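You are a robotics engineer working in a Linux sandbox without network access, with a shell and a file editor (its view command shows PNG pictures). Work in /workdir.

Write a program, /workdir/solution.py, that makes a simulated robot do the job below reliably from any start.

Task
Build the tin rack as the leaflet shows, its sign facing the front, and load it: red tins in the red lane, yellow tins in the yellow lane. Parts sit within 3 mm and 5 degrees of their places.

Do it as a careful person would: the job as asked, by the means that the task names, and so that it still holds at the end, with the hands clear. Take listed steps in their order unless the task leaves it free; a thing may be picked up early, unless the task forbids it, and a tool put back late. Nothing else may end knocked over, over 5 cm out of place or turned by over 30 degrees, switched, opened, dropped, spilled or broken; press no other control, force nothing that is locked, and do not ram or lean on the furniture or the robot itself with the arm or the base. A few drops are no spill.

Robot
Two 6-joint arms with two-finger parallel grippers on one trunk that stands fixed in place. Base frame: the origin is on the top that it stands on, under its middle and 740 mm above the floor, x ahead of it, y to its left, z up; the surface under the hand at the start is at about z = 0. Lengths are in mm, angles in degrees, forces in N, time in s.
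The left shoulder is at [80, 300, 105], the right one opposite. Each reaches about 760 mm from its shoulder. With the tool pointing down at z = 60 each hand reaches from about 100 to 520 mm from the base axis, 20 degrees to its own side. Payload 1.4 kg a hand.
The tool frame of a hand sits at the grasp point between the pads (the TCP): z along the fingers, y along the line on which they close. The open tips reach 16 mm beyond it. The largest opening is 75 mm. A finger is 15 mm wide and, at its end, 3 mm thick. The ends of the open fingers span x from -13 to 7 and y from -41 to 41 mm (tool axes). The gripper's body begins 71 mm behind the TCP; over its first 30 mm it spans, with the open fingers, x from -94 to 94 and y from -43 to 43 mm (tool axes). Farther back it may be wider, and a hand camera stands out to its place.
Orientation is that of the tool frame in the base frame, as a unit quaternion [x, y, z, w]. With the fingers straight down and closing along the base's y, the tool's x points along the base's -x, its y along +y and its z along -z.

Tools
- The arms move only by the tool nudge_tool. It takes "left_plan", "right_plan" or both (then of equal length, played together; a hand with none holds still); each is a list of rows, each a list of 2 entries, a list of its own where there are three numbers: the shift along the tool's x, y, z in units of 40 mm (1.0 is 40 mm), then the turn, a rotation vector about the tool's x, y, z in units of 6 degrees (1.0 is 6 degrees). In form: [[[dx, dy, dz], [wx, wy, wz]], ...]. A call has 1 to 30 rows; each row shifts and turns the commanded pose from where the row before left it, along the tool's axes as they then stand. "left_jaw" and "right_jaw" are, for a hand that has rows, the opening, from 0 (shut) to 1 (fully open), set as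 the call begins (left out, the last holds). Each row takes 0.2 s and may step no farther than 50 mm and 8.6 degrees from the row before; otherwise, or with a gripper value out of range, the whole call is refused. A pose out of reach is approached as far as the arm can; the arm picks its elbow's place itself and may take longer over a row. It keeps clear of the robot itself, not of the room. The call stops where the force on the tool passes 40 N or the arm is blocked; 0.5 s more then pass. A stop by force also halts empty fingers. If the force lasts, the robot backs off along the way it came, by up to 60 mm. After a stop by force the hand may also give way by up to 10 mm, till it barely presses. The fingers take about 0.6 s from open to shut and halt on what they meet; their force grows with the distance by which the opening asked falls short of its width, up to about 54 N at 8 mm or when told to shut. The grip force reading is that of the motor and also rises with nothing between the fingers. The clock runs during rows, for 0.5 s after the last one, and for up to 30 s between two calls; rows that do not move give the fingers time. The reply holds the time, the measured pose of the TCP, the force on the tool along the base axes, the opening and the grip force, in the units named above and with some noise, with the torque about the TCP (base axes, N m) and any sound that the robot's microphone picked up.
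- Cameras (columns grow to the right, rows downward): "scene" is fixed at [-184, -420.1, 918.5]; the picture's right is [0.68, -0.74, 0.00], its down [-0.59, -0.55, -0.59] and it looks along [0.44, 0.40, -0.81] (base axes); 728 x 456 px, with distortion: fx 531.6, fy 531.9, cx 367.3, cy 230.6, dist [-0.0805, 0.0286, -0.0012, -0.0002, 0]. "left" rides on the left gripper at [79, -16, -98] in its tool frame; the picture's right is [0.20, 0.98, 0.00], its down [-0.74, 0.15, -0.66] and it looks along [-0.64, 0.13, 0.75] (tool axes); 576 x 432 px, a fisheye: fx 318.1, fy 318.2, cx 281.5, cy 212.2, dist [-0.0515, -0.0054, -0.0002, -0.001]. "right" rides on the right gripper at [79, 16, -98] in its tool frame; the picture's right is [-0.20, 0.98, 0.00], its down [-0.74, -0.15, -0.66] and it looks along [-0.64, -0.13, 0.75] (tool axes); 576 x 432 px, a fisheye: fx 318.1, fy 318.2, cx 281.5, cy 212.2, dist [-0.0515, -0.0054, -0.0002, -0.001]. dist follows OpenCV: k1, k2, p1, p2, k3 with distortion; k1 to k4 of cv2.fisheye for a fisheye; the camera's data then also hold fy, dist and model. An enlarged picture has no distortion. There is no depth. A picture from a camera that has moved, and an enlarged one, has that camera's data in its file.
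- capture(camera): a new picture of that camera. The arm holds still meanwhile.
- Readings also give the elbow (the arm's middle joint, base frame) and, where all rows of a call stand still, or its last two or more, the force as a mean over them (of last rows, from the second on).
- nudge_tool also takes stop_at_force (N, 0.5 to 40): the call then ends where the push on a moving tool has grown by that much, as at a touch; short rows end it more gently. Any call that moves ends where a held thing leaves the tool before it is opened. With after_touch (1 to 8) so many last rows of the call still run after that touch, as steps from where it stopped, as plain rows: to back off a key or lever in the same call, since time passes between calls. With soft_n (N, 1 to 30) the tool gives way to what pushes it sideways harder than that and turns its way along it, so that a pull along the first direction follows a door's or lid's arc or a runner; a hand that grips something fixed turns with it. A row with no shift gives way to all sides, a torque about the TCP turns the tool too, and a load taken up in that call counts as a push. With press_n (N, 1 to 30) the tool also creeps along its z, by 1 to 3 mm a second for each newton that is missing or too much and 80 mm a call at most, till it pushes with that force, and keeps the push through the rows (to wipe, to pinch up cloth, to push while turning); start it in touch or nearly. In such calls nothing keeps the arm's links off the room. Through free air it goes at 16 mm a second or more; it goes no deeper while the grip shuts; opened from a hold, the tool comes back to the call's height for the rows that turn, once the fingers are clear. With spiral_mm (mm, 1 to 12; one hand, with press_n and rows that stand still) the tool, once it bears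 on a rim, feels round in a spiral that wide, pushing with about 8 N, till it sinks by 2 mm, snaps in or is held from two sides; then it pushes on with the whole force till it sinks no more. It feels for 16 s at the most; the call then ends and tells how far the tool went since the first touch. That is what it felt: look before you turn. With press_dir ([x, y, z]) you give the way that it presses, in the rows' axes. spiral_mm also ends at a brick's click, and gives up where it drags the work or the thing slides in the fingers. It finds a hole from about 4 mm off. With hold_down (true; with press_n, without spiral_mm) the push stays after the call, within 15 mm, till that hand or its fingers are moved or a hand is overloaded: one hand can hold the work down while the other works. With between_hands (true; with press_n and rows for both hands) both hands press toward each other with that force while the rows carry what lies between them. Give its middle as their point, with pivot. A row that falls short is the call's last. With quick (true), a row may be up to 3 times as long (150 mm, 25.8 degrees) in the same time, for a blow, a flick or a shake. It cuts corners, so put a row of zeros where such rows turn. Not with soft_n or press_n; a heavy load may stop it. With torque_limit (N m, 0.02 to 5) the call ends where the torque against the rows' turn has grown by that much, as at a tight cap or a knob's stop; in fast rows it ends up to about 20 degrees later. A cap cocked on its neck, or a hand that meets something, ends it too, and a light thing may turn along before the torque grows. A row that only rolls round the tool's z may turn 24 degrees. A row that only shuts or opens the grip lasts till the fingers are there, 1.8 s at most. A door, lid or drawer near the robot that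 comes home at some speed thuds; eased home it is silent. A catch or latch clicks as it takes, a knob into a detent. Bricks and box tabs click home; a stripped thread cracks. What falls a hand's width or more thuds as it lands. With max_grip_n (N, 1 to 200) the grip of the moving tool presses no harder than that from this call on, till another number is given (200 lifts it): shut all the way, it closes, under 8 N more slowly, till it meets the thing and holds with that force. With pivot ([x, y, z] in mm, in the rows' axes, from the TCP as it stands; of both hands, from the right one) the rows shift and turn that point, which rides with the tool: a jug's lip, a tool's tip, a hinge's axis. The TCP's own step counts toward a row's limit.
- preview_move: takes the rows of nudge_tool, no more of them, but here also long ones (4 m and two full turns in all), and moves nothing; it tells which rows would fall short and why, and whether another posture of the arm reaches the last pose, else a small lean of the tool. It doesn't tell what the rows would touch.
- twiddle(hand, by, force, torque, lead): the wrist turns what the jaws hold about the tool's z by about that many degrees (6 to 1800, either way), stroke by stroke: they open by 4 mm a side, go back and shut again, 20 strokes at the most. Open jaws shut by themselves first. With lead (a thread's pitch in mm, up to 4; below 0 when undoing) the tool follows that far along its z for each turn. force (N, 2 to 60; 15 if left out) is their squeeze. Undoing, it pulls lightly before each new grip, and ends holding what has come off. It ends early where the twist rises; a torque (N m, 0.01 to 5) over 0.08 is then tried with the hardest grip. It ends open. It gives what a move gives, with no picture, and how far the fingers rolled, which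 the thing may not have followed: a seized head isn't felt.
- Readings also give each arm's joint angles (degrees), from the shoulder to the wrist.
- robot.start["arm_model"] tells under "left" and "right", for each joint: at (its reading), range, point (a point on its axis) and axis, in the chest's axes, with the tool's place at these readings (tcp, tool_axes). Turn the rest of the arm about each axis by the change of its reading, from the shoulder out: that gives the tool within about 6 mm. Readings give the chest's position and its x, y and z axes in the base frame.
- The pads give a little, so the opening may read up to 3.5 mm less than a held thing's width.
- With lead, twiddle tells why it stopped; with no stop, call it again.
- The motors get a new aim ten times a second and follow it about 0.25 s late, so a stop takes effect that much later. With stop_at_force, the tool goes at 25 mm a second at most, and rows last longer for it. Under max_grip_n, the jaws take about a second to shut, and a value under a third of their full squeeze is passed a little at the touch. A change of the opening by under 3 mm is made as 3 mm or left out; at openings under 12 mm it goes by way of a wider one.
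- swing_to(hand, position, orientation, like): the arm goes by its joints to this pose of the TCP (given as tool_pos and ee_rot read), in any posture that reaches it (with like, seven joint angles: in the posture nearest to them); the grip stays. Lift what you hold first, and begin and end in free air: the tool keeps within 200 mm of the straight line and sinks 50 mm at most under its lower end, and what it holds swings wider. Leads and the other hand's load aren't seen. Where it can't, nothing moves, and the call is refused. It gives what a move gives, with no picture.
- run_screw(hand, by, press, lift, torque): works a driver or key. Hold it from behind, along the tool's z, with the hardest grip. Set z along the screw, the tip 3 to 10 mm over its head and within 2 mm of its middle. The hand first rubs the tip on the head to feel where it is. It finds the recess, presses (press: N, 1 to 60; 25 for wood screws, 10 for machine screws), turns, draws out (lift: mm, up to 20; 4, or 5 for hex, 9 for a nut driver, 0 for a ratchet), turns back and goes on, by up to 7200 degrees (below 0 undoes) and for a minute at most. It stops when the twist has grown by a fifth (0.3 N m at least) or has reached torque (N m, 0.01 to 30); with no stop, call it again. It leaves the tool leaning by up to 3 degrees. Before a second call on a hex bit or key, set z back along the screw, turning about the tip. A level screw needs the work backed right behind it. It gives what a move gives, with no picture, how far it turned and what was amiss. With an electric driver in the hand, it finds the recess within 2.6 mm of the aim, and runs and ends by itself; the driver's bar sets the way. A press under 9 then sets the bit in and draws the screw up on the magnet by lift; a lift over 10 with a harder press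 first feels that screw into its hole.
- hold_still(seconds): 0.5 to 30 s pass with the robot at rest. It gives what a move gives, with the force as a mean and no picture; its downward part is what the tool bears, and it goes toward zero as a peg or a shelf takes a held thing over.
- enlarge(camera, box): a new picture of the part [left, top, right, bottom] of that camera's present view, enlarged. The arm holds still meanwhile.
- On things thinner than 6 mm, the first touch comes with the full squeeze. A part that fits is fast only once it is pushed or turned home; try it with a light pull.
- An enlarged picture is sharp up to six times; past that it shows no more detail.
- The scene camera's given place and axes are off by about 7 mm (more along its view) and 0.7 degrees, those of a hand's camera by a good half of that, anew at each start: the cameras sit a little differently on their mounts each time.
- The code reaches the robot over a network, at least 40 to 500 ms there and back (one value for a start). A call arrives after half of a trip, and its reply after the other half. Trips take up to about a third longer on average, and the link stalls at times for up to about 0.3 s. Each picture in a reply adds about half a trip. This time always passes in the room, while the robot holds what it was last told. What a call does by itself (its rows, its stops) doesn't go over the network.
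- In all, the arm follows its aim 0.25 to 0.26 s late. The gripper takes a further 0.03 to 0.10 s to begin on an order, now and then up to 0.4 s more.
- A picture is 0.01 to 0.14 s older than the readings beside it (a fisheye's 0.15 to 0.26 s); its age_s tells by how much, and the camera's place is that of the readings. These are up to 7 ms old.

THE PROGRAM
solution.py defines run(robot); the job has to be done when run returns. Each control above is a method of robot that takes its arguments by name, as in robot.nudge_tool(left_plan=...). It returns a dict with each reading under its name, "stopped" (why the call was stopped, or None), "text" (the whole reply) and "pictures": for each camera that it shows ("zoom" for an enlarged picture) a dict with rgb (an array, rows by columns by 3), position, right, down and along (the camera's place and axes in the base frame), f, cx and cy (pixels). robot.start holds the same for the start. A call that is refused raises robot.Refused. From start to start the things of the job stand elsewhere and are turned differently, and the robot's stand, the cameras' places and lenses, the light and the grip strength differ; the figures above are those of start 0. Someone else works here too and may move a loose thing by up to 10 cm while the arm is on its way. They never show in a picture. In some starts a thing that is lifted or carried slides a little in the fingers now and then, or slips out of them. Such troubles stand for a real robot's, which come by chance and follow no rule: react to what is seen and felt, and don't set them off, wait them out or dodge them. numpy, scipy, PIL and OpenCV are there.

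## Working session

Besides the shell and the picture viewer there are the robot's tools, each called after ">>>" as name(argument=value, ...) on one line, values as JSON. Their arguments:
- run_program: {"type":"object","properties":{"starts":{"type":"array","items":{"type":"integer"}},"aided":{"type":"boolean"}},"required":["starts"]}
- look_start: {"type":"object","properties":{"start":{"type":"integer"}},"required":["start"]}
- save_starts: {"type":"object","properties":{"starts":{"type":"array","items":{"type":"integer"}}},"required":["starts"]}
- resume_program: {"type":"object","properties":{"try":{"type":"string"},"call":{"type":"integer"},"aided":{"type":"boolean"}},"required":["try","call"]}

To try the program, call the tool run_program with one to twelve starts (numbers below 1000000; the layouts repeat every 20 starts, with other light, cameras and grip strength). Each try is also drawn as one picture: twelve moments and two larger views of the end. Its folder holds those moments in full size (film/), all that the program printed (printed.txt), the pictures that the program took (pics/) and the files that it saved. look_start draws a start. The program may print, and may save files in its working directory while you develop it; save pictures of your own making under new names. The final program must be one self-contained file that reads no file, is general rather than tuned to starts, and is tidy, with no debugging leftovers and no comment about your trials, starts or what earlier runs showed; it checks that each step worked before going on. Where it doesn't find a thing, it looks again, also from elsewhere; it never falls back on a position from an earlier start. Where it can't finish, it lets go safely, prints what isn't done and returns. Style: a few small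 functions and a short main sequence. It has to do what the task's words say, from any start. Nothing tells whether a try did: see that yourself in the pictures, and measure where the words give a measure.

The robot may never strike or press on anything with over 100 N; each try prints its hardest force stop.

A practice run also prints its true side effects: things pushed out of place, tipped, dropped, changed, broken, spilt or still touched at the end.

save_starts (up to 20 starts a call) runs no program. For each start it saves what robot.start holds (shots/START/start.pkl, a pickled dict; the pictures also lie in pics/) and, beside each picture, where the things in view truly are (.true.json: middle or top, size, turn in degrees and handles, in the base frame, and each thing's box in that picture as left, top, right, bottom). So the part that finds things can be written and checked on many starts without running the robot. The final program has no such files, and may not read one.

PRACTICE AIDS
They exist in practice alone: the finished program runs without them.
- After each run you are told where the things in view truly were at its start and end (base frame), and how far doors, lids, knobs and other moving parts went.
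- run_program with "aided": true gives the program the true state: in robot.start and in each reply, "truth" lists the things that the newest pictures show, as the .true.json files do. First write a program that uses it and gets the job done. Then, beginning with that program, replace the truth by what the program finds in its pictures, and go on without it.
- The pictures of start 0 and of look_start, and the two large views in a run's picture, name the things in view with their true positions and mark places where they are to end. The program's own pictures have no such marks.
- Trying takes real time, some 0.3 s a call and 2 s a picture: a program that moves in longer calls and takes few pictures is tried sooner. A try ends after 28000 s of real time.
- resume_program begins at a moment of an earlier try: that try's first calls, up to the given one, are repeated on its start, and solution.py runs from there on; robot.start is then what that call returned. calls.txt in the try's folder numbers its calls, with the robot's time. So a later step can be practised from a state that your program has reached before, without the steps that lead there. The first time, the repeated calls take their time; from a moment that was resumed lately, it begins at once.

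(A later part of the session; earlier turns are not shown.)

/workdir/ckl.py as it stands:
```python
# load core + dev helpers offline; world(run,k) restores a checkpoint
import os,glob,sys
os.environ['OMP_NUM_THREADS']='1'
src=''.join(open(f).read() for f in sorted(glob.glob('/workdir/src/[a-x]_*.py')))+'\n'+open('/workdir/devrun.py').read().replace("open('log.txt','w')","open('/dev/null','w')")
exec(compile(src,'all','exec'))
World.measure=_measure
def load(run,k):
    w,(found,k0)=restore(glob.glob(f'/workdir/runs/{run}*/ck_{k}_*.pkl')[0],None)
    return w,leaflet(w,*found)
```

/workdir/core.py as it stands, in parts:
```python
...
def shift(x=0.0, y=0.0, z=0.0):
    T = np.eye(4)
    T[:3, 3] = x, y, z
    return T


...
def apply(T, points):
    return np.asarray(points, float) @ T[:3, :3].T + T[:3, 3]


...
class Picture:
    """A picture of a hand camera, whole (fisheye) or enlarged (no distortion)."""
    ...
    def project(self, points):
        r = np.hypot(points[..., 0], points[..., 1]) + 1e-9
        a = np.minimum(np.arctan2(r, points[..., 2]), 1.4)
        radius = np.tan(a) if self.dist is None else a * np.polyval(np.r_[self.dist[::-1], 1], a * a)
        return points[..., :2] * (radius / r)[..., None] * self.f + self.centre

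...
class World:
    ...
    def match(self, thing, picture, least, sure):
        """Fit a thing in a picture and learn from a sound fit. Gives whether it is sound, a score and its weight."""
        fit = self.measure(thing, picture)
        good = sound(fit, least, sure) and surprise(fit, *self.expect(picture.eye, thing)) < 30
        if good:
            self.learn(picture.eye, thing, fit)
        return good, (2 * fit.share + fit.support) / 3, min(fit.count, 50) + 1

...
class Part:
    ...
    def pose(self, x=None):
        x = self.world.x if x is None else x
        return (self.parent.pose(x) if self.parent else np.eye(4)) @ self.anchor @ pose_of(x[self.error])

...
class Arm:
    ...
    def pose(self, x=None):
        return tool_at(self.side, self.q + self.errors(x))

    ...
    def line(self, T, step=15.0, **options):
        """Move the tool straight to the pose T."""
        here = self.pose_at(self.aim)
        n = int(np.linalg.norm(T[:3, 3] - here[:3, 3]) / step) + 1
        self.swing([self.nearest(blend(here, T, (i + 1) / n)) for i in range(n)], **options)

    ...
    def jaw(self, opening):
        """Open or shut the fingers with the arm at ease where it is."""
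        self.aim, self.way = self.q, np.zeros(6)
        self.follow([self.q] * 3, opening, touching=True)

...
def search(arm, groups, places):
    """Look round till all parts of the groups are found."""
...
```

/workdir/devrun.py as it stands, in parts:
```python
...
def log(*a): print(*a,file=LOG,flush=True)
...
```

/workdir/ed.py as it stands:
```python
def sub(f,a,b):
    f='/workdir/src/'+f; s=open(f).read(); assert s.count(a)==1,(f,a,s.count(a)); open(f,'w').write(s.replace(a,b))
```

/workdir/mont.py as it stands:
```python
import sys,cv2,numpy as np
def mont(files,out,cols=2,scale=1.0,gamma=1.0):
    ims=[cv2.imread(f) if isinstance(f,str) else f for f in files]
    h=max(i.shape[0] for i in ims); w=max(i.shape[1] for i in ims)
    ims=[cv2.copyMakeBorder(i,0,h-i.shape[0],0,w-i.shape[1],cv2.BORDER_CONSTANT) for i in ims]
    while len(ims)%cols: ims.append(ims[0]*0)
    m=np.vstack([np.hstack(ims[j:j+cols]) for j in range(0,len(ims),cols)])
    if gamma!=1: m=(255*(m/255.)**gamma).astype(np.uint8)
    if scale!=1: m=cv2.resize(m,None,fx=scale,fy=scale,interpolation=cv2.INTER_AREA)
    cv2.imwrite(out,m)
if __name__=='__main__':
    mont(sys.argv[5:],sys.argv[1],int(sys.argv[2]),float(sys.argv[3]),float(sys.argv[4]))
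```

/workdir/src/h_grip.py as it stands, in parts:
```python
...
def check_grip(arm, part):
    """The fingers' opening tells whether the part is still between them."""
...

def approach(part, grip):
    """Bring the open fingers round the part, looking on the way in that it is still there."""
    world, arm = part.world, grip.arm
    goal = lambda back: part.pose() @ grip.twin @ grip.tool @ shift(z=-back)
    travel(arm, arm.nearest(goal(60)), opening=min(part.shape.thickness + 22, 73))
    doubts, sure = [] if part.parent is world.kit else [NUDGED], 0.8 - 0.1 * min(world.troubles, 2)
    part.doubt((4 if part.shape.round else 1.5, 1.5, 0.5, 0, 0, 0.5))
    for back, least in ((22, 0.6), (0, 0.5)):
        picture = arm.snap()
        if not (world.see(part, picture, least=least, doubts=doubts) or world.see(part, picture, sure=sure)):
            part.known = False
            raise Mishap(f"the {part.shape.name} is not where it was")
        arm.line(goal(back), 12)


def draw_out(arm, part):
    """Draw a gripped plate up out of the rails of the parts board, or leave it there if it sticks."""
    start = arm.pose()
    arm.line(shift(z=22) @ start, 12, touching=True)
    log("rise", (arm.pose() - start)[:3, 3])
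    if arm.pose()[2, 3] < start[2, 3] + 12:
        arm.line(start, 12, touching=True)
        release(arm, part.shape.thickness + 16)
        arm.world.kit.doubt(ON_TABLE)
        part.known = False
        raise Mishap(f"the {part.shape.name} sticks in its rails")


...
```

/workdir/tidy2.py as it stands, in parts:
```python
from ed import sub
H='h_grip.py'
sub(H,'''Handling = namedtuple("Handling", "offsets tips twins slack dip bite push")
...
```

View /workdir/v/m.png

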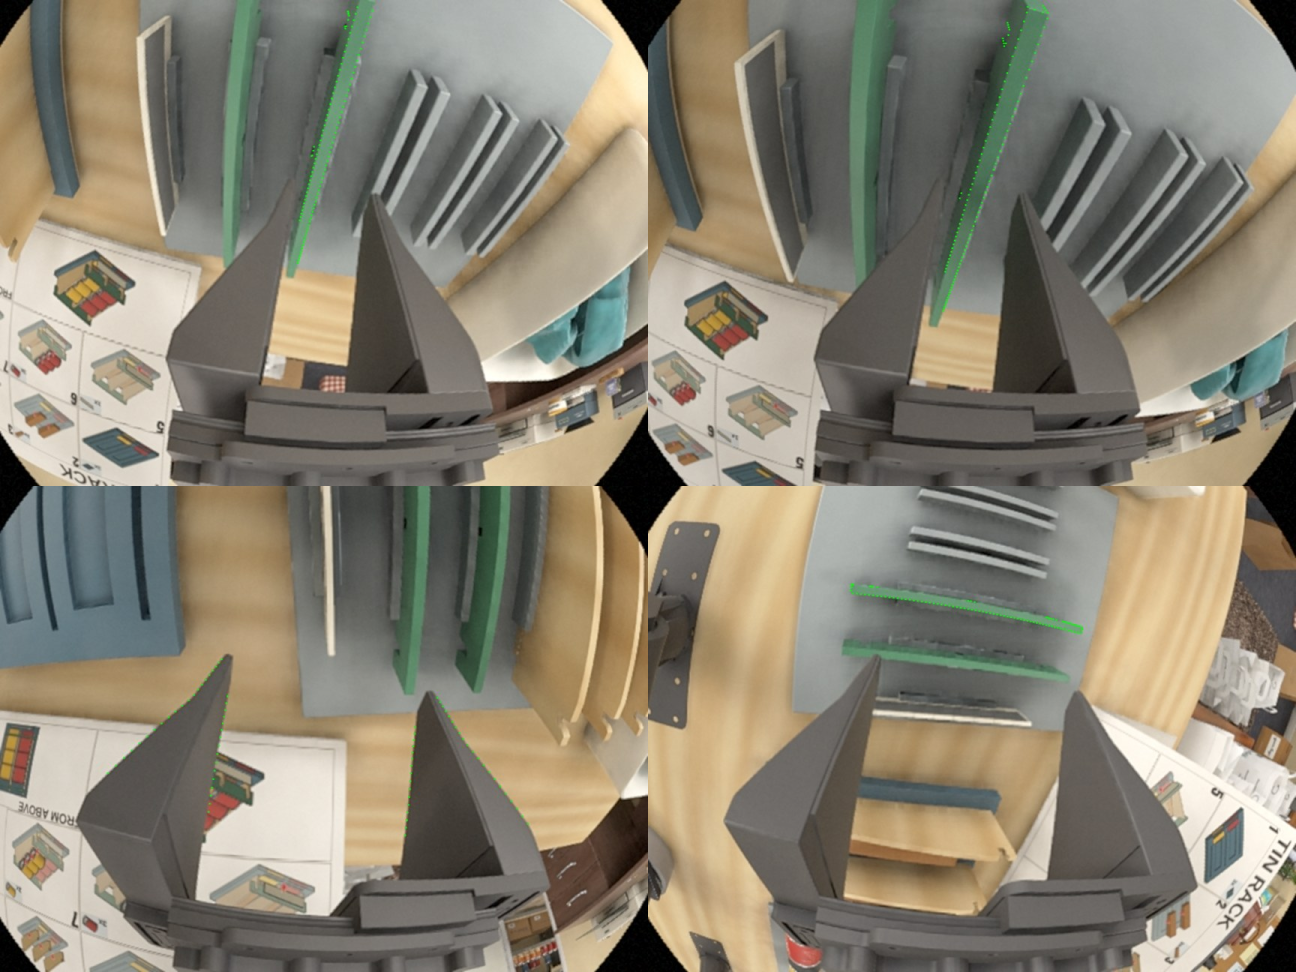

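```bash
cd /workdir; export OMP_NUM_THREADS=1; python3 - <<'EOF'
exec(open('/workdir/ckl.py').read())
import re
ims=[]
for f,box in (('runs/049_start116/m136_0.pkl',(220,0,480,200)),('runs/049_start116/m137_0.pkl',(150,20,410,220))):
    d=pickle.load(open(f,'rb')); p=Picture(d['pic'],None); M=d['pose']; k=3.5
    im=cv2.resize(d['pic']['rgb'][box[1]:box[3],box[0]:box[2],::-1],None,fx=k,fy=k,interpolation=cv2.INTER_CUBIC)
    im=(255*(im/255.)**0.7).astype(np.uint8)
    for y0,h,half in ((0,12,3.5),(-46,12,3.5),(46,21,3.5),(92,21,3.5),(-92,12,2)):
        for s in (-1,1):
            for x in (-60,60):
                for y in (half,half+6):
                    u,v=(p.project(apply(M,[[x,y0+s*y,h]]))[0]-box[:2]+0.5)*k
                    cv2.circle(im,(int(u),int(v)),2,(0,0,255),-1)
    ims.append(im)
cv2.imwrite('v/m.png',np.hstack(ims))
for step in (5,6,7):
    out=[]
    for f in sorted(glob.glob('runs/04[1689]_*/log.txt')):
        t=open(f).read()
        if f'== checkpoint {step} ' not in t: continue
        t=t.split(f'== checkpoint {step} ')[1].split("'left_jaw': 0.0")[0]
        m=re.findall(r' l (?:cross bar|sign) .* d \[(.*?)\]',t)
        if m: out.append([float(x.split()[2]) for x in m[-2:]]) if len(m)>1 else None
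    out=np.array(out); print(step,len(out),'dz mean',out.mean(0).round(2),'sd',out.std(0).round(2),'min',out.min(0),'sum',np.sort(out.sum(1))[:6].round(1))
EOF
```

```text
5 38 dz mean [-0.57 -0.97] sd [0.47 0.57] min [-1.85 -2.94] sum [-3.8 -3.7 -2.8 -2.5 -2.4 -2.3]
6 37 dz mean [-0.62 -0.94] sd [0.47 0.71] min [-1.52 -4.1 ] sum [-3.9 -3.  -3.  -2.7 -2.6 -2.5]
7 37 dz mean [-0.11 -0.55] sd [0.46 0.65] min [-1.75 -3.05] sum [-3.5 -2.5 -2.2 -1.8 -1.7 -1.3]
```

View /workdir/v/m.png

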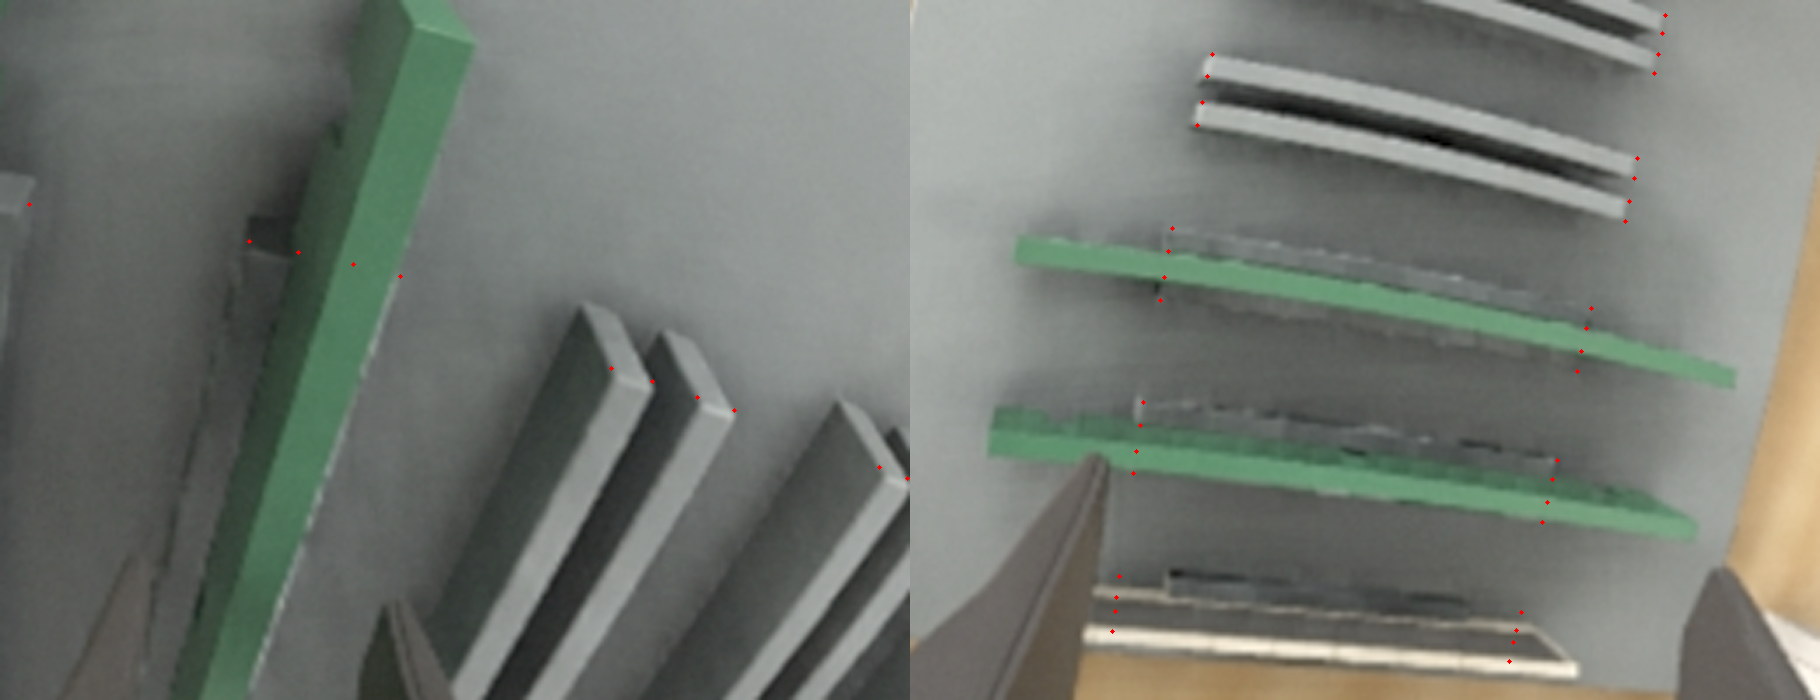

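```bash
cd /workdir; cat mis.sh; echo; echo == 119; awk '/== checkpoint 7 /{f=1} /== checkpoint 8 /{f=0} f' runs/049_start119/log.txt | grep -v '^hover' | cut -c1-140 | head -42; echo == 122;  awk '/== checkpoint 7 /{f=1} /== checkpoint 8 /{f=0} f' runs/049_start122/log.txt | grep -v '^hover' | cut -c1-140 | head -24
```

```text
#!/bin/bash
# mis.sh RUNDIR K BEFORE AFTER : log round the K-th mishap
D=$(ls -d /workdir/runs/$1* | tail -1); n=$(grep -n "MISHAP" $D/log.txt | sed -n "${2}p" | cut -d: -f1)
sed -n "$((n>$3?n-$3:1)),$((n+$4))p" $D/log.txt | sed 's/ s \[.*//; s/  */ /g; s/np.float64//g; s/array//g' | cut -c1-${5:-170}

== 119
== checkpoint 7 call 301 real 907 {'nudg': 416, 'prev': 42, 'capt': 180, 'enla': 74}
home? True [-160.33   75.07   -2.78    0.2    -0.03   84.75] 267.2 -3.0
grip sign 0.63 [-16.   0.  31.] [ 0.  0. -1.] [0. 1. 0.] [   0.   -111.85   11.5     0.      0.      0.  ] left
watch 5.56 [ 48.62 -41.41 121.11  52.04  18.28 -41.25]
#303 432s r 19 {'right_jaw': 1.0} p [143.7 -82.5 234.2] f [ 0.  1. -0.] q [ 49 -42 121  52  71  41] g 75.0  
#305 435s l 14 {'left_jaw': 0.3} p [269.8 297.5 100.7] f [-0. -0. -1.] q [  0  -4 114  69  90   1] g 25.2  
  o165 l sign       0.99/0.87/107 d [-0.82 -1.21 -1.    0.04  0.27  0.2 ] s [2.56 1.93 1.24 0.32 0.36 0.65] 0.1s
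#307 437s l 5  p [271.8 295.8  62.8] f [0. 0. 1.] q [  0  -3 121  60  90   2] g 25.2  
  o166 l sign       0.99/0.97/113 d [-0.7  -0.97 -0.14  0.06  0.14 -0.3 ] s [1.86 0.49 1.17 0.27 0.38 0.19] 0.1s
#309 439s l 3  p [272.  294.7  41.1] f [-1.  1.  1.] q [  1  -1 125  55  90   2] g 25.2  
#310 440s l 3 {'left_jaw': 0.0} p [271.3 295.8  39.7] f [-2.  0. -0.] q [  1  -1 125  55  90   2] g 2.1  
#311 441s l 3  p [271.8 296.8  59.8] f [-0. -0. -1.] q [  1  -2 121  60  90   2] g 2.1  
rise [ 0.27  1.02 20.12]
#312 442s l 4  p [271.9 297.   88.4] f [-1.  0. -2.] q [  1  -3 116  67  90   2] g 2.1  
#314 446s l 12  p [205.6 147.6 132.8] f [0. 0. 1.] q [ 47  -4 107  77  90  -4] g 2.1  
  o167 r base       0.96/0.37/279 d [ 0.31  1.43  1.84 -0.21  0.07 -0.27] s [2.33 2.69 4.62 0.37 0.38 0.31] 0.9s
  o168 l base       0.79/0.64/300 d [-0.65 -2.72 -0.55 -0.31  0.15 -0.16] s [2.33 1.94 2.24 0.35 0.4  0.35] 0.7s
  o169 r sign       0.89/0.63/114 d [ 0.17 -0.75  0.81 -0.68  0.35  0.04] s [2.27 0.77 2.31 0.71 1.66 0.73] 0.1s
  o170 l sign       0.99/0.93/68 d [-0.8   0.14 -0.35  0.19 -0.25 -0.03] s [0.38 0.51 0.49 0.41 0.21 0.31] 0.1s
#318 450s l 7  p [212.2 150.3  81. ] f [ 1. -3.  0.] q [ 49  -8 122  62  87 -35] g 2.1  
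  o171 r base       0.95/0.33/247 d [ 0.04 -0.12 -0.   -0.07 -0.05  0.  ] s [0.33 0.26 0.44 0.08 0.07 0.06] 0.3s
  o172 l base       0.97/0.90/205 d [-2.43 -0.05 -0.03 -0.06  0.2   0.24] s [1.87 1.48 1.81 0.28 0.33 0.28] 0.2s
  o173 r sign       0.96/0.79/129 d [ 0.09 -0.04 -0.12 -0.13  0.35  0.2 ] s [1.07 0.3  1.12 0.21 0.72 0.19] 0.1s
  o174 l sign       0.97/0.85/68 d [-0.3  -0.02 -0.21  0.01 -0.05 -0.01] s [0.44 0.17 0.45 0.14 0.17 0.11] 0.1s
#321 453s l 5  p [212.7 152.3  63.9] f [0. 0. 1.] q [ 48  -9 126  58  87 -35] g 2.1  
#322 455s l 5  p [211.9 152.   63.5] f [-1.  0.  0.] q [ 49  -9 126  57  87 -34] g 2.1  
  o175 r base       0.95/0.32/220 d [ 0.02 -0.01 -0.05 -0.03 -0.03  0.  ] s [0.27 0.19 0.39 0.07 0.06 0.05] 0.3s
  o176 l base       0.93/0.79/122 d [ 0.23 -1.37 -0.03 -0.15  0.07 -0.17] s [1.58 1.23 1.42 0.23 0.28 0.25] 0.1s
  o177 r sign       0.96/0.79/130 d [ 0.06 -0.06  0.71 -0.05 -0.13  0.1 ] s [1.06 0.24 1.1  0.15 0.71 0.12] 0.1s
  o178 l sign       0.99/0.93/68 d [-0.06 -0.06 -0.13  0.01 -0.04 -0.01] s [0.4  0.12 0.41 0.1  0.19 0.09] 0.1s
change 0.64
#325 457s l 5  p [212.  151.8  63. ] f [0. 1. 1.] q [ 48  -8 126  58  87 -35] g 2.1  
#326 459s l 5  p [212.9 150.4  64.6] f [0. 1. 2.] q [ 49  -9 126  57  87 -35] g 1.8  
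#327 460s l 5  p [212.2 150.2  64.8] f [0. 1. 3.] q [ 49  -9 126  58  87 -35] g 1.7  
#328 462s l 5  p [212.  150.9  64.6] f [ 0. -0.  6.] q [ 49  -9 126  58  87 -35] g 1.7  
entry (0, 0) [ 5.43  0.57 13.44  0.17 -5.05  0.04] lean -0.0
#329 464s l 5  p [211.9 150.7  64.1] f [ 0.  0. 12.] q [ 49  -9 126  58  87 -35] g 1.7  
lag 8.1 8.1 6.6
felt [ 5.59  0.5  22.42  0.41 -4.96 -0.12] 28.5
#330 465s l 5  p [212.3 149.1  64.6] f [ 2. -1.  6.] q [ 49  -8 125  58  87 -34] g 1.7  
#331 467s l 5  p [212.8 149.2  64.5] f [ 1. -1.  7.] q [ 49  -8 125  58  86 -35] g 1.7  
  o179 r base       0.75/0.55/222 d [-0.04  0.05 -0.2  -0.04 -0.03 -0.03] s [0.56 0.53 0.44 0.06 0.06 0.2 ] 0.4s
== 122
== checkpoint 7 call 256 real 803 {'nudg': 357, 'prev': 37, 'capt': 170, 'enla': 77}
home? True [-203.94  111.31   -2.53    0.13    0.03  102.51] 340.6 -2.8
grip sign 0.62 [-16.   0.  31.] [ 0.  0. -1.] [0. 1. 0.] [   0.   -111.85   11.5     0.      0.      0.  ] left
watch 6.4 [ 47.33 -57.35 140.22  43.38  15.34 -69.9 ]
#258 393s r 12 {'right_jaw': 1.0} p [137.  -92.5 190.6] f [-0.  1.  1.] q [ 48 -57 140  43  75  70] g 75.0  
#260 397s l 17 {'left_jaw': 0.3} p [332.2 294.1 102.1] f [-3. -0. -2.] q [ 1 10 99 71 89  0] g 25.3  
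  o146 l sign       0.97/0.73/120 d [ 0.68 -0.07 -0.04  0.07 -0.01  0.03] s [2.59 2.08 1.69 0.33 0.42 0.64] 0.1s
#262 400s l 5  p [331.9 293.7  62.9] f [-1. -1.  0.] q [  1  11 106  62  90   1] g 25.3  
  o147 l sign       0.76/0.19/128 d [-0.28 -0.28 -1.96  0.19  0.28 -0.07] s [1.87 0.21 1.28 0.26 0.38 0.15] 0.3s
  o147 l sign       0.76/0.19/128 d [-0.28 -0.28 -1.96  0.19  0.28 -0.07] s [1.87 0.21 1.28 0.26 0.38 0.15] 0.3s
MISHAP the sign is not where it was
== checkpoint 7m1 call 263 real 823 {'nudg': 365, 'prev': 40, 'capt': 175, 'enla': 77}
#265 404s r 12  p [ 338.  -298.3  169.5] f [-3. -0. -2.] q [ 0 10 84 84 89  0] g 75.0  
#267 408s l 13 {'left_jaw': 1.0} p [283.4 311.6 208. ] f [-1.  0. -2.] q [-29 -16 105  81  66  52] g 74.8  
  o148 l sign       0.89/0.32/88 d [ 0.32  0.07  0.2   0.01  0.01 -0.05] s [1.11 1.01 0.65 0.27 0.14 0.3 ] 0.2s
  o148 l sign       0.89/0.32/88 d [ 0.4   0.07  0.19  0.02  0.   -0.08] s [8.08 8.06 0.68 0.28 0.15 4.01] 0.7s
doubt (8, 8, 0.2, 0.05, 0.05, 4) left 0.7 against 0.75 True
home? True [-204.24  113.18   -2.24    0.18    0.01  102.57] 341.9 -2.6
grip sign 0.65 [-16.   0.  31.] [ 0.  0. -1.] [0. 1. 0.] [   0.   -111.85   11.5     0.      0.      0.  ] left
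watch 8.2 [ 34.89 -34.58  94.72  77.76  33.46 -29.31]
#270 414s r 11 {'right_jaw': 1.0} p [ 127.7 -119.7  322.2] f [ 1. -1.  2.] q [ 35 -34  94  78  56  29] g 75.0  
#272 418s l 14 {'left_jaw': 0.3} p [333.3 295.5 100.7] f [-3.  0. -1.] q [ 1 10 99 71 90  0] g 24.9  
  o149 l sign       0.98/0.72/98 d [-1.65 -2.36 -0.23 -0.03  0.13 -0.43] s [2.51 2.4  1.8  0.3  0.44 0.66] 0.1s
#274 420s l 5  p [332.2 292.   62.9] f [1. 0. 1.] q [  2  12 106  63  90   0] g 24.9  
```

```bash
cd /workdir; awk '/== checkpoint 7 /{f=1} /== checkpoint 8 /{f=0} f' runs/049_start119/log.txt | cut -c1-130 | sed -n '22,200p' | grep -v ' base  ' | head -70;  python3 mont.py v/m.png 2 0.75 1 runs/049_start119/o175.jpg runs/049_start119/o176.jpg runs/049_start119/o179.jpg runs/049_start119/o180.jpg
```

```text
  o173 r sign       0.96/0.79/129 d [ 0.09 -0.04 -0.12 -0.13  0.35  0.2 ] s [1.07 0.3  1.12 0.21 0.72 0.19] 0.1s
  o174 l sign       0.97/0.85/68 d [-0.3  -0.02 -0.21  0.01 -0.05 -0.01] s [0.44 0.17 0.45 0.14 0.17 0.11] 0.1s
#321 453s l 5  p [212.7 152.3  63.9] f [0. 0. 1.] q [ 48  -9 126  58  87 -35] g 2.1  
hover 0.88 [ 0.35 -0.23  0.06  0.01 -0.25 -0.36]
#322 455s l 5  p [211.9 152.   63.5] f [-1.  0.  0.] q [ 49  -9 126  57  87 -34] g 2.1  
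hover 0.51 [-0.19 -0.33  0.27 -0.18  0.27  0.15]
  o177 r sign       0.96/0.79/130 d [ 0.06 -0.06  0.71 -0.05 -0.13  0.1 ] s [1.06 0.24 1.1  0.15 0.71 0.12] 0.1s
  o178 l sign       0.99/0.93/68 d [-0.06 -0.06 -0.13  0.01 -0.04 -0.01] s [0.4  0.12 0.41 0.1  0.19 0.09] 0.1s
change 0.64
#325 457s l 5  p [212.  151.8  63. ] f [0. 1. 1.] q [ 48  -8 126  58  87 -35] g 2.1  
hover 1.01 [ 0.34  0.05  0.01  0.03 -0.19 -0.27]
#326 459s l 5  p [212.9 150.4  64.6] f [0. 1. 2.] q [ 49  -9 126  57  87 -35] g 1.8  
hover 2.09 [-0.03 -0.4   0.01 -0.29  0.29  0.11]
#327 460s l 5  p [212.2 150.2  64.8] f [0. 1. 3.] q [ 49  -9 126  58  87 -35] g 1.7  
hover 1.49 [-0.08 -0.16 -0.23  0.04  0.14  0.15]
#328 462s l 5  p [212.  150.9  64.6] f [ 0. -0.  6.] q [ 49  -9 126  58  87 -35] g 1.7  
hover 0.87 [ 0.01 -0.08 -0.24  0.2   0.1   0.05]
entry (0, 0) [ 5.43  0.57 13.44  0.17 -5.05  0.04] lean -0.0
#329 464s l 5  p [211.9 150.7  64.1] f [ 0.  0. 12.] q [ 49  -9 126  58  87 -35] g 1.7  
lag 8.1 8.1 6.6
felt [ 5.59  0.5  22.42  0.41 -4.96 -0.12] 28.5
#330 465s l 5  p [212.3 149.1  64.6] f [ 2. -1.  6.] q [ 49  -8 125  58  87 -34] g 1.7  
hover 0.92 [-0.19  0.03 -0.34  0.39  0.1   0.32]
#331 467s l 5  p [212.8 149.2  64.5] f [ 1. -1.  7.] q [ 49  -8 125  58  86 -35] g 1.7  
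hover 0.68 [ 0.14  0.14 -0.43  0.46 -0.3  -0.24]
doubt (3, 3, 0, 0, 0, 2) right 0.73 against 0.73 True
  o181 r sign       0.44/0.10/130 d [-0.39 -0.03  1.55  0.    0.6   0.02] s [1.07 0.28 1.12 0.15 0.72 0.12] 0.3s
  o182 l sign       0.46/0.26/68 d [-0.18 -0.02 -1.33  0.01 -0.33 -0.01] s [1.01 0.11 1.06 0.09 0.72 0.08] 0.2s
  o183 r sign       0.48/0.11/130 d [-0.54 -0.03  1.57 -0.01  0.67  0.06] s [2.72 0.28 1.87 0.15 5.05 0.12] 0.4s
  o184 l sign       0.50/0.15/68 d [-0.36 -0.01 -1.41 -0.   -0.54 -0.01] s [2.7  0.11 1.84 0.09 5.05 0.08] 0.3s
MISHAP the sign in the hand can't be made out
== checkpoint 7m1 call 333 real 998 {'nudg': 462, 'prev': 47, 'capt': 198, 'enla': 83}
#334 472s l 4  p [210.7 150.8  89. ] f [-0.  0. -2.] q [ 49  -9 120  64  86 -35] g 1.7  
home? True [ 5.38 -1.84 47.27 -0.63 -4.69 -0.4 ] 5.7 53.0
watch 5.47 [ 52.86 -30.07 106.82  64.99   3.39  -3.97]
#336 475s r 8 {'right_jaw': 1.0} p [ 186.6 -111.6  232.2] f [-1. -1. -3.] q [ 53 -30 107  65  86   4] g 75.0  
#338 477s l 7  p [202.2 148.6 131.4] f [-2.  2. -2.] q [ 48  -5 108  77  90  -4] g 1.7  
  o187 r sign       0.58/0.24/113 d [-1.01 -0.02  2.24 -0.01  0.39 -0.02] s [1.47 0.45 1.52 0.14 1.01 0.12] 0.3s
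  o188 l sign       0.51/0.09/68 d [-0.58 -0.01 -1.57  0.   -0.23 -0.01] s [1.42 0.11 1.45 0.09 1.   0.08] 0.2s
  o189 r sign       0.90/0.52/119 d [ -0.28  -0.07 -18.46  -0.01   0.58   0.03] s [ 5.21  0.46 10.11  0.14  4.12  0.12] 0.5s
  o190 l sign       1.00/1.00/73 d [-0.13 -0.05 -0.06 -0.01 -0.02 -0.02] s [0.38 0.1  0.41 0.09 0.19 0.08] 0.1s
doubt (5, 0, 10, 0, 4, 0) right 0.89 against 0.42 False
#342 482s l 6  p [213.3 153.5 100.4] f [ 1. -2.  1.] q [ 48 -10 119  66  87 -35] g 1.7  
  o193 r sign       0.94/0.73/124 d [ 0.49 -0.11  0.02 -0.08  0.06  0.07] s [1.08 0.22 1.12 0.13 0.72 0.11] 0.1s
  o194 l sign       0.93/0.26/73 d [-0.36 -0.02 -0.15 -0.02 -0.02 -0.  ] s [0.56 0.09 0.47 0.08 0.19 0.07] 0.2s
#345 485s l 5  p [210.5 153.5  82.2] f [-1.  1.  0.] q [ 48 -10 123  62  86 -35] g 1.7  
hover 1.48 [-0.01 -0.4   0.2   0.1  -0.2   0.07]
#346 486s l 5  p [211.6 153.4  81.7] f [ 0. -1.  1.] q [ 48 -10 123  62  86 -35] g 1.7  
hover 0.59 [-0.09 -0.06  0.07  0.04  0.13 -0.04]
  o197 r sign       0.97/0.77/123 d [-0.12 -0.11  0.1  -0.08 -0.16  0.07] s [1.17 0.2  1.11 0.13 0.72 0.09] 0.1s
  o198 l sign       0.95/0.41/73 d [-0.02 -0.03 -0.01 -0.01 -0.   -0.01] s [0.58 0.09 0.43 0.08 0.19 0.06] 0.1s
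change 0.54
entry (0, 0) [ 4.97 -0.41 12.    0.05 -5.05  0.03] lean 0.0
#349 489s l 5  p [211.8 152.4  74.7] f [0. 0. 0.] q [ 48 -10 124  60  86 -35] g 1.7  
#350 491s l 5  p [212.4 152.2  67.8] f [-0. -1.  1.] q [ 48  -9 125  58  86 -36] g 1.7  
#351 492s l 5  p [212.3 160.1  67.8] f [ 0. -3.  0.] q [ 47 -11 127  58  86 -37] g 1.7  
#352 494s l 5  p [212.7 156.2  61.6] f [-0.  1.  1.] q [ 49  -6 125  59  89 -34] g 1.7  
#353 496s l 5  p [212.1 154.7  61.1] f [-0.  2. -0.] q [ 50  -6 124  60  90 -34] g 1.7  
felt [-1.16  0.21  0.02  0.03 -0.22 -0.23] 0.3
  o201 r sign       1.00/1.00/65 d [1.27 0.9  0.31 0.13 0.03 0.02] s [2.21 1.64 1.93 0.34 0.81 0.31] 0.1s
  o202 l sign       0.98/0.84/44 d [-0.37  0.    0.05  0.    0.07 -0.  ] s [0.91 0.08 0.86 0.07 0.28 0.06] 0.1s
seen [ 0.07 -0.11  0.09  0.15 -0.21 -0.16] 0.3
#356 498s l 3 {'left_jaw': 0.2} p [212.1 154.6  61.2] f [ 0.  0. -0.] q [ 50  -6 124  60  90 -34] g 12.7  
#357 500s l 5  p [211.7 156.2 115.4] f [-0.  0. -2.] q [ 50  -8 114  72  90 -34] g 12.7  
#359 504s l 14 {'left_jaw': 1.0} p [201.6 159.7 223.3] f [ 0.  0. -2.] q [ 43 -26 102  79  99  44] g 75.0  
#361 506s r 5 {'right_jaw': 1.0} p [227.6   7.9 246.6] f [-1. -3. -2.] q [55  6 72 74 82 25] g 75.0  
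doubt (3, 3, 0, 0, 0, 2) left 0.68 against 0.73 True
doubt (3, 3, 0, 0, 0, 2) right 0.71 against 0.73 True
  o207 l sign       1.00/1.00/120 d [-0.88 -0.21  1.03  0.32 -0.3  -0.34] s [2.07 1.06 3.03 2.02 1.53 0.59] 0.1s
  o208 r sign       0.85/0.25/120 d [ 0.13  0.26 -0.28  0.1  -0.2  -0.07] s [0.28 0.45 0.53 0.74 0.45 0.26] 0.2s
```

View /workdir/v/m.png

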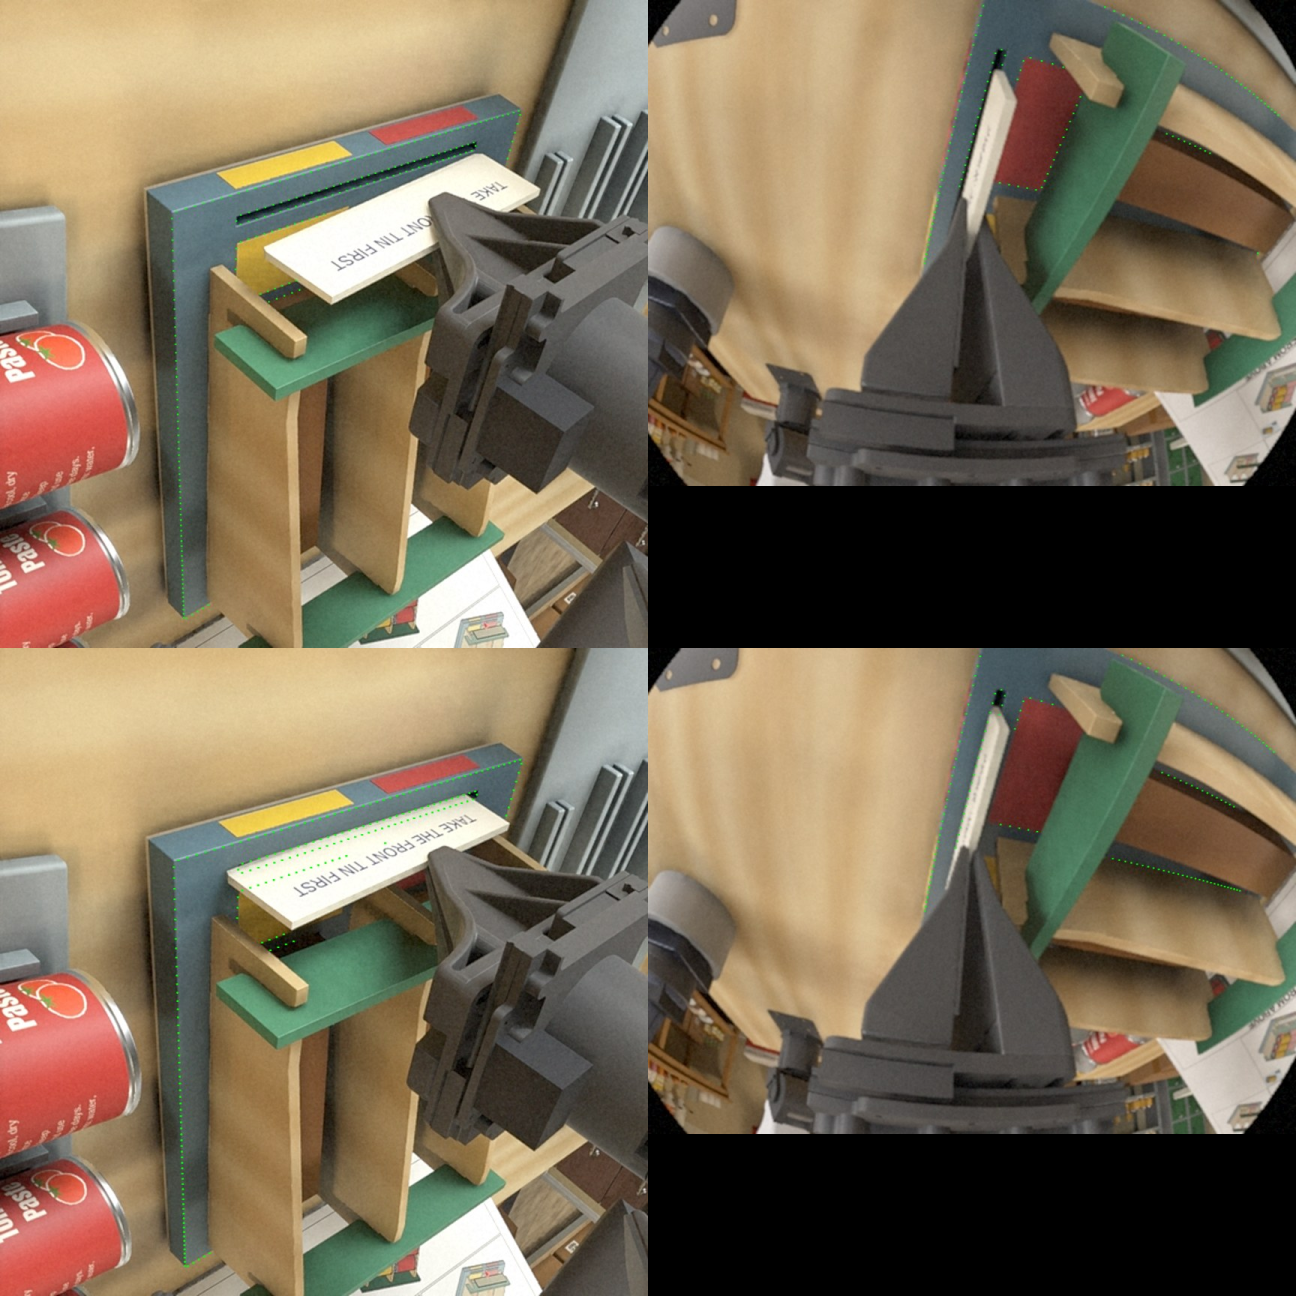

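```bash
cd /workdir; ./mis.sh 049_start151 1 8 8; echo; ./mis.sh 049_start151 2 12 12; echo; ./mis.sh 049_start124 1 26 6; python3 mont.py v/m.png 2 0.75 1 runs/049_start122/o147.jpg runs/049_start122/o150.jpg
```

```text
NOTE ends 1 [ 3.35 -0.5 -0.54]
grip ramp 0.75 [12. 0. 24.5] [ 0. 0. -1.] [0. 1. 0.] [40. 5.5 16. 0. 0. 90. ] right
watch 2.13 [ -0.18 0.73 95.59 77.88 -42.92 -84.46]
#123 246s l 15 {'left_jaw': 1.0} p [352.1 218.8 178.3] f [2. 1. 2.] q [ 0 1 95 78 47 -84] g 74.5 
#125 250s r 10 {'right_jaw': 0.7} p [ 160.4 -101.5 90.6] f [-1. 1. 1.] q [ 66 -2 114 67 90 -13] g 56.1 
 o040 r ramp 0.03/0.01/124 d [ 0.95 -0.4 0.39 -0.04 -0.16 -0.04]
 o040 r ramp 0.20/0.03/110 d [ 1.02 5.85 0.41 -0.55 -0.14 -0.81]
 o040 r ramp 0.03/0.01/124 d [ 0.95 -0.4 0.39 -0.04 -0.16 -0.04]
MISHAP the ramp is not where it was
== checkpoint 1m1 call 126 real 487 {'nudg': 199, 'prev': 46, 'capt': 84, 'enla': 14}
#128 256s l 15 p [332.6 295.7 169.9] f [-4. -0. -3.] q [ 0 9 84 85 87 -2] g 74.5 
#130 259s r 4 {'right_jaw': 1.0} p [ 149. -137. 156.1] f [-2. 0. -1.] q [ 63 -13 108 80 89 -10] g 75.0 
 o041 r ramp 0.14/0.02/137 d [-1.04 3.92 -0.61 0.25 0.07 0.48]
 o041 r ramp 0.16/0.02/137 d [ 0.59 3.98 0.11 -0.24 -0.12 1.15]
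 o041 r ramp 1.00/1.00/108 d [ 4.46 2.38 -0.41 0.01 0.12 1.81]
 o041 r ramp 0.87/0.57/119 d [-8.21 -2.71 1.44 -0.72 11.37 1.89]
 o041 r ramp 1.00/1.00/108 d [ 4.02 2.37 -16.88 0.02 0.29 1.84]

 o126 r wall 0.94/0.70/194 d [-0.23 0.32 -1. 0.34 0.57 -0.1 ]
 o127 l wall 0.97/0.95/72 d [ 0.2 0.3 -0.12 -0.21 0.02 0.02]
home? True [-0.86 -0.07 -0.5 0.07 -0.13 -0.23] 1.2 -0.3
home? True [-0.86 -0.07 -0.5 0.07 -0.13 -0.23] 1.2 -0.3
== checkpoint 5 call 298 real 1027 {'nudg': 513, 'prev': 73, 'capt': 186, 'enla': 65}
home? True [-270.18 -129.95 -59.08 0.1 0.04 89.95] 372.7 -58.8
grip cross bar 0.88 [-26. 0. 32.46] [ 0.42 0. -0.91] [0. 1. 0.] [ 0. 101.5 68. 0. 0. 0. ] left
watch 2.66 [ 1.7 -20.08 104.55 77.5 36.57 61.76]
#300 547s l 14 {'left_jaw': 0.4} p [246.7 288.7 93. ] f [ 1. -0. 1.] q [ 2 -33 136 53 89 1] g 28.1 
 o128 l cross bar 0.86/0.74/153 d [ 0.79 0.81 -0.58 0.01 0.08 -0.1 ]
#302 549s l 5 p [251.7 292.5 78.3] f [ 0. -1. 2.] q [ 1 -31 138 49 88 0] g 28.1 left hand out of reach, approached as far as the arm can: row 3 (row 3: the arm would meet
SYNC None [ 0.31 -27.51 141.87 42.42 -2.51 -1.31] [ 0.64 -0.65 0.63 -0.26 -0.27 -0.54] [ -0.53 -31.28 138.42 48.95 -2.09 -0.43]
MISHAP the arm fell short of its aim
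== checkpoint 5m1 call 302 real 1038 {'nudg': 518, 'prev': 75, 'capt': 188, 'enla': 65}
#303 551s l 4 p [252.9 293.7 103.1] f [-1. -1. -1.] q [ 0 -30 132 55 88 -1] g 28.1 
home? True [-270.79 -129.01 -59.14 0.09 0.03 89.83] 373.1 -58.9
grip cross bar 0.73 [-26. 0. 32.46] [ 0.42 0. -0.91] [0. 1. 0.] [ 0. 101.5 68. 0. 0. 0. ] left
watch 2.22 [ 54.65 -14.79 95.96 63.56 -1.74 -67.18]
#305 556s r 14 {'right_jaw': 1.0} p [208.8 -27. 248.1] f [ 0. -2. -2.] q [ 55 -15 96 64 92 67] g 75.0 
#307 558s l 2 {'left_jaw': 0.4} p [247.9 293.6 93.7] f [0. 1. 0.] q [ 0 -32 135 53 88 0] g 28.1 
 o129 l cross bar 0.90/0.81/138 d [ 0.26 -1.15 -0.23 -0.03 0.01 -0.25]
#309 561s l 5 p [262.5 291.7 58.7] f [-0. 2. 2.] q [ 1 -27 141 43 88 0] g 28.1 
 o130 l cross bar 0.90/0.62/161 d [ 0.49 -0.14 -0.47 0.08 -0.02 -0.03]
#311 563s l 3 p [273.9 291. 38.8] f [0. 1. 1.] q [ 1 -23 143 37 88 0] g 28.1 
#312 564s l 3 {'left_jaw': 0.0} p [273.9 291.7 38.1] f [-0. -0. 0.] q [ 1 -23 143 36 88 0] g 5.0 

 o225 r base 0.89/0.07/28 d [-0.6 0.48 -0.47 0.06 0.03 -0.02]
 o225 r cross bar 0.83/0.43/95 d [ 0.65 -0.47 0.16 -0.05 -0.08 0.02]
 o225 r cross bar 0.83/0.62/135 d [-0.27 0.25 0.35 0.09 0.07 0.02]
 o225 r wall 0.97/0.57/60 d [ 0.06 -0.18 -0.04 -0.19 -0.01 -0.04]
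 o225 r wall 0.98/0.86/143 d [ 0.01 -0. 0.01 -0.13 0. -0.02]
 o225 r wall 0.00/0.00/0 d [ 0. 0. 0. 0. -0. -0.]
 o225 r red tin 0.93/0.80/87 d [-1.53 -0.11 -0.58 0.01 -1.04 -0.34]
home? True [-1.49 -0.11 -0.54 0. -1.03 -0.33] 2.0 0.1
== checkpoint 10 call 502 real 1647 {'nudg': 869, 'prev': 89, 'capt': 264, 'enla': 127}
home? True [ 222.65 -132.07 -35.43 -0.1 -0.19 174.9 ] 345.3 -34.9
grip red tin 0.76 [ 0. 0. -1.55] [-0.26 0. -0.97] [ 0. -1. 0.] [-40. 58.92 88.27 10. 0. 0. ] right
#504 872s r 9 {'right_jaw': 1.0} p [ 241.6 -170.9 97.1] f [2. 1. 2.] q [ 34 -13 122 62 77 -48] g 73.2 
 o226 r red tin 0.88/0.76/128 d [ 0.39 -0.87 -0.44 -0.01 -0.09 -0.2 ]
#506 875s r 5 p [ 241.3 -162.8 54.4] f [ 1. -0. 2.] q [ 36 -10 129 52 77 -46] g 73.2 
 o227 r red tin 0.88/0.72/127 d [ 0.37 1.11 0.26 -0.02 0.08 0.12]
#508 877s r 3 p [ 240.7 -155.7 34.6] f [-0. -0. 0.] q [ 37 -7 132 47 77 -45] g 73.2 
#509 879s r 3 {'right_jaw': 0.0} p [ 240.8 -155.6 34.5] f [ 0. -0. -0.] q [ 37 -7 132 47 77 -45] g 52.4 
#510 881s r 6 p [ 237.9 -157.7 82.4] f [ 0. 0. -4.] q [ 37 -10 122 59 77 -45] g 52.4 
#512 885s r 12 p [376.5 68.1 140. ] f [-1. 0. -1.] q [ 48 34 58 63 78 -38] g 52.4 
 o228 r base 1.00/1.00/8 d [-0.32 0.83 0.71 0.12 0.12 -0.04]
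 o228 r cross bar 0.77/0.48/52 d [-0.72 -0.43 0.97 0.09 0.15 0.08]
 o228 r cross bar 0.68/0.54/72 d [ 1.27 0.32 0.28 0. -0.03 -0.13]
 o228 r wall 1.00/1.00/26 d [ 0.58 -0.54 0.65 -0.03 -0.05 -0.07]
 o228 r wall 1.00/1.00/78 d [-0.29 0.17 -0.28 -0.03 0.03 -0.05]
 o228 r wall 0.00/0.00/0 d [-0. 0. 0. 0. 0. 0.]
 o228 r red tin 0.91/0.83/111 d [ 6.8 -0.21 -1.19 -0. 3.44 -0.28]
MISHAP the red tin has turned in the fingers
== checkpoint 10m1 call 513 real 1681 {'nudg': 887, 'prev': 93, 'capt': 271, 'enla': 127}
home? True [ 1.95 0.8 67.04 8.95 14.52 -0.97] 10.0 79.9
#515 888s r 2 p [381.8 69.9 148.8] f [-4. -6. -6.] q [ 50 34 56 63 85 -37] g 52.4 
 o229 r base 1.00/1.00/10 d [-0.24 0.6 0.47 0.09 0.08 -0.04]
 o229 r cross bar 0.93/0.75/44 d [ 0.1 -0.02 -0.16 -0.01 -0.03 -0. ]
 o229 r cross bar 0.65/0.47/46 d [ 0.21 0.32 0.45 0.05 0.01 -0. ]
```

View /workdir/v/m.png

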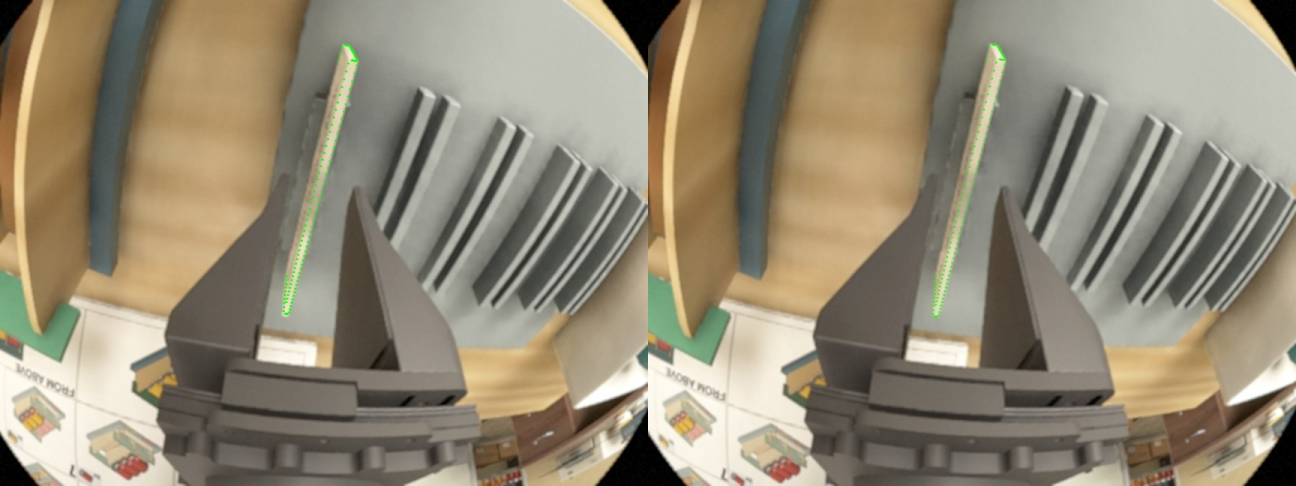

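```bash
cd /workdir; export OMP_NUM_THREADS=1; python3 - <<'EOF'
from ed import sub
sub('h_grip.py','''def draw_out(arm, part):''','''def shut_on(arm, part):
    """Shut the fingers on a part. Where they meet the rails that it stands in instead, try a little higher."""
    arm.jaw(0)
    for _ in range(3):
        if part.parent is arm.world.kit and arm.opening > part.shape.thickness + 8:
            arm.jaw(part.shape.thickness + 22)
            arm.line(shift(z=3.5) @ arm.pose())
            arm.jaw(0)
    check_grip(arm, part)


def draw_out(arm, part):''')
sub('h_grip.py','''    approach(part, grip)
    arm.jaw(0)
    check_grip(arm, part)
''','''    approach(part, grip)
    shut_on(arm, part)
''')
EOF
python3 build.py devrun.py; echo "{'resume':('049_start116',5),'until':8}" > cfg.txt; cat > slides.py <<'EOF'
import glob,re,numpy as np
for f in sorted(glob.glob('runs/0[345]*/log.txt')):
    L=open(f).read().split('\n'); k=None
    for i,l in enumerate(L):
        m=re.match(r'== checkpoint (\S+)',l)
        if m: k=m[1]
        m=re.match(r'doubt \((5, 0, 10|10, 0, 15).*\) (\w+) (\S+) against (\S+)',l)
        if m and float(m[3])>0.8 and float(m[3])>float(m[4])+0.15:
            for j in (2,1):
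                d=re.search(r'o\d+ \w (.*?)\s+\d\.\d\d/.* d \[(.*?)\]',L[i-j])
                if d and np.abs(np.array(d[2].split(),float)[[0,2]]).max()>4: print(f[5:17],k,d[1],np.array(d[2].split(),float)[[0,2,4]],m[3],m[4]); break
        if 'not between' in l: print(f[5:17],k,l)
EOF
python3 slides.py | uniq | grep -v 049_start116
```

```text
036_start50/ 5m3 MISHAP the cross bar is not between the fingers
038_start55/ 5 cross bar [-1.9  -4.83  3.5 ] 0.9 0.42
038_start56/ 0 ramp [ 1.46 -4.66 -3.18] 1.0 0.34
038_start58/ 1 ramp [ 1.42 -4.5  -2.98] 0.92 0.4
039_start61/ 5 MISHAP the cross bar is not between the fingers
039_start65/ 5 cross bar [-1.92 -4.96  1.57] 0.89 0.6
039_start67/ 9 red tin [ 5.83  0.08 -0.45] 0.91 0.66
039_start67/ 12 MISHAP the yellow tin is not between the fingers
039_start68/ 12 MISHAP the yellow tin is not between the fingers
039_start69/ 7m1 MISHAP the sign is not between the fingers
039_start70/ 4 wall [ -1.23 -11.57  -1.25] 0.92 0.62
039_start70/ 4m1 wall [ 1.55 -4.37 -4.25] 0.83 0.31
041_start73/ 3 wall [ -0.83 -10.    -0.3 ] 0.9 0.65
041_start74/ 3 wall [ -1.96 -18.46  -2.37] 0.93 0.61
041_start74/ 4 wall [-1.32 -6.76  1.63] 0.89 0.56
041_start75/ 3 wall [  0.38 -16.69  -0.63] 0.96 0.53
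041_start75/ 9 red tin [ 4.04 -0.05  3.24] 0.93 0.71
041_start76/ 2 wall [ 6.600e-01 -1.646e+01  1.000e-02] 0.94 0.51
043_start74/ 4 wall [ -3.18 -11.68   2.79] 0.94 0.53
045_start74/ 4 wall [-1.06 -5.79 -1.64] 0.88 0.26
046_start95/ 6 cross bar [ -9.87 -15.02  14.31] 0.84 0.68
049_start119 5 cross bar [-4.33 -6.02 11.48] 0.84 0.29
049_start119 7m1 sign [ -0.28 -18.46   0.58] 0.89 0.42
```

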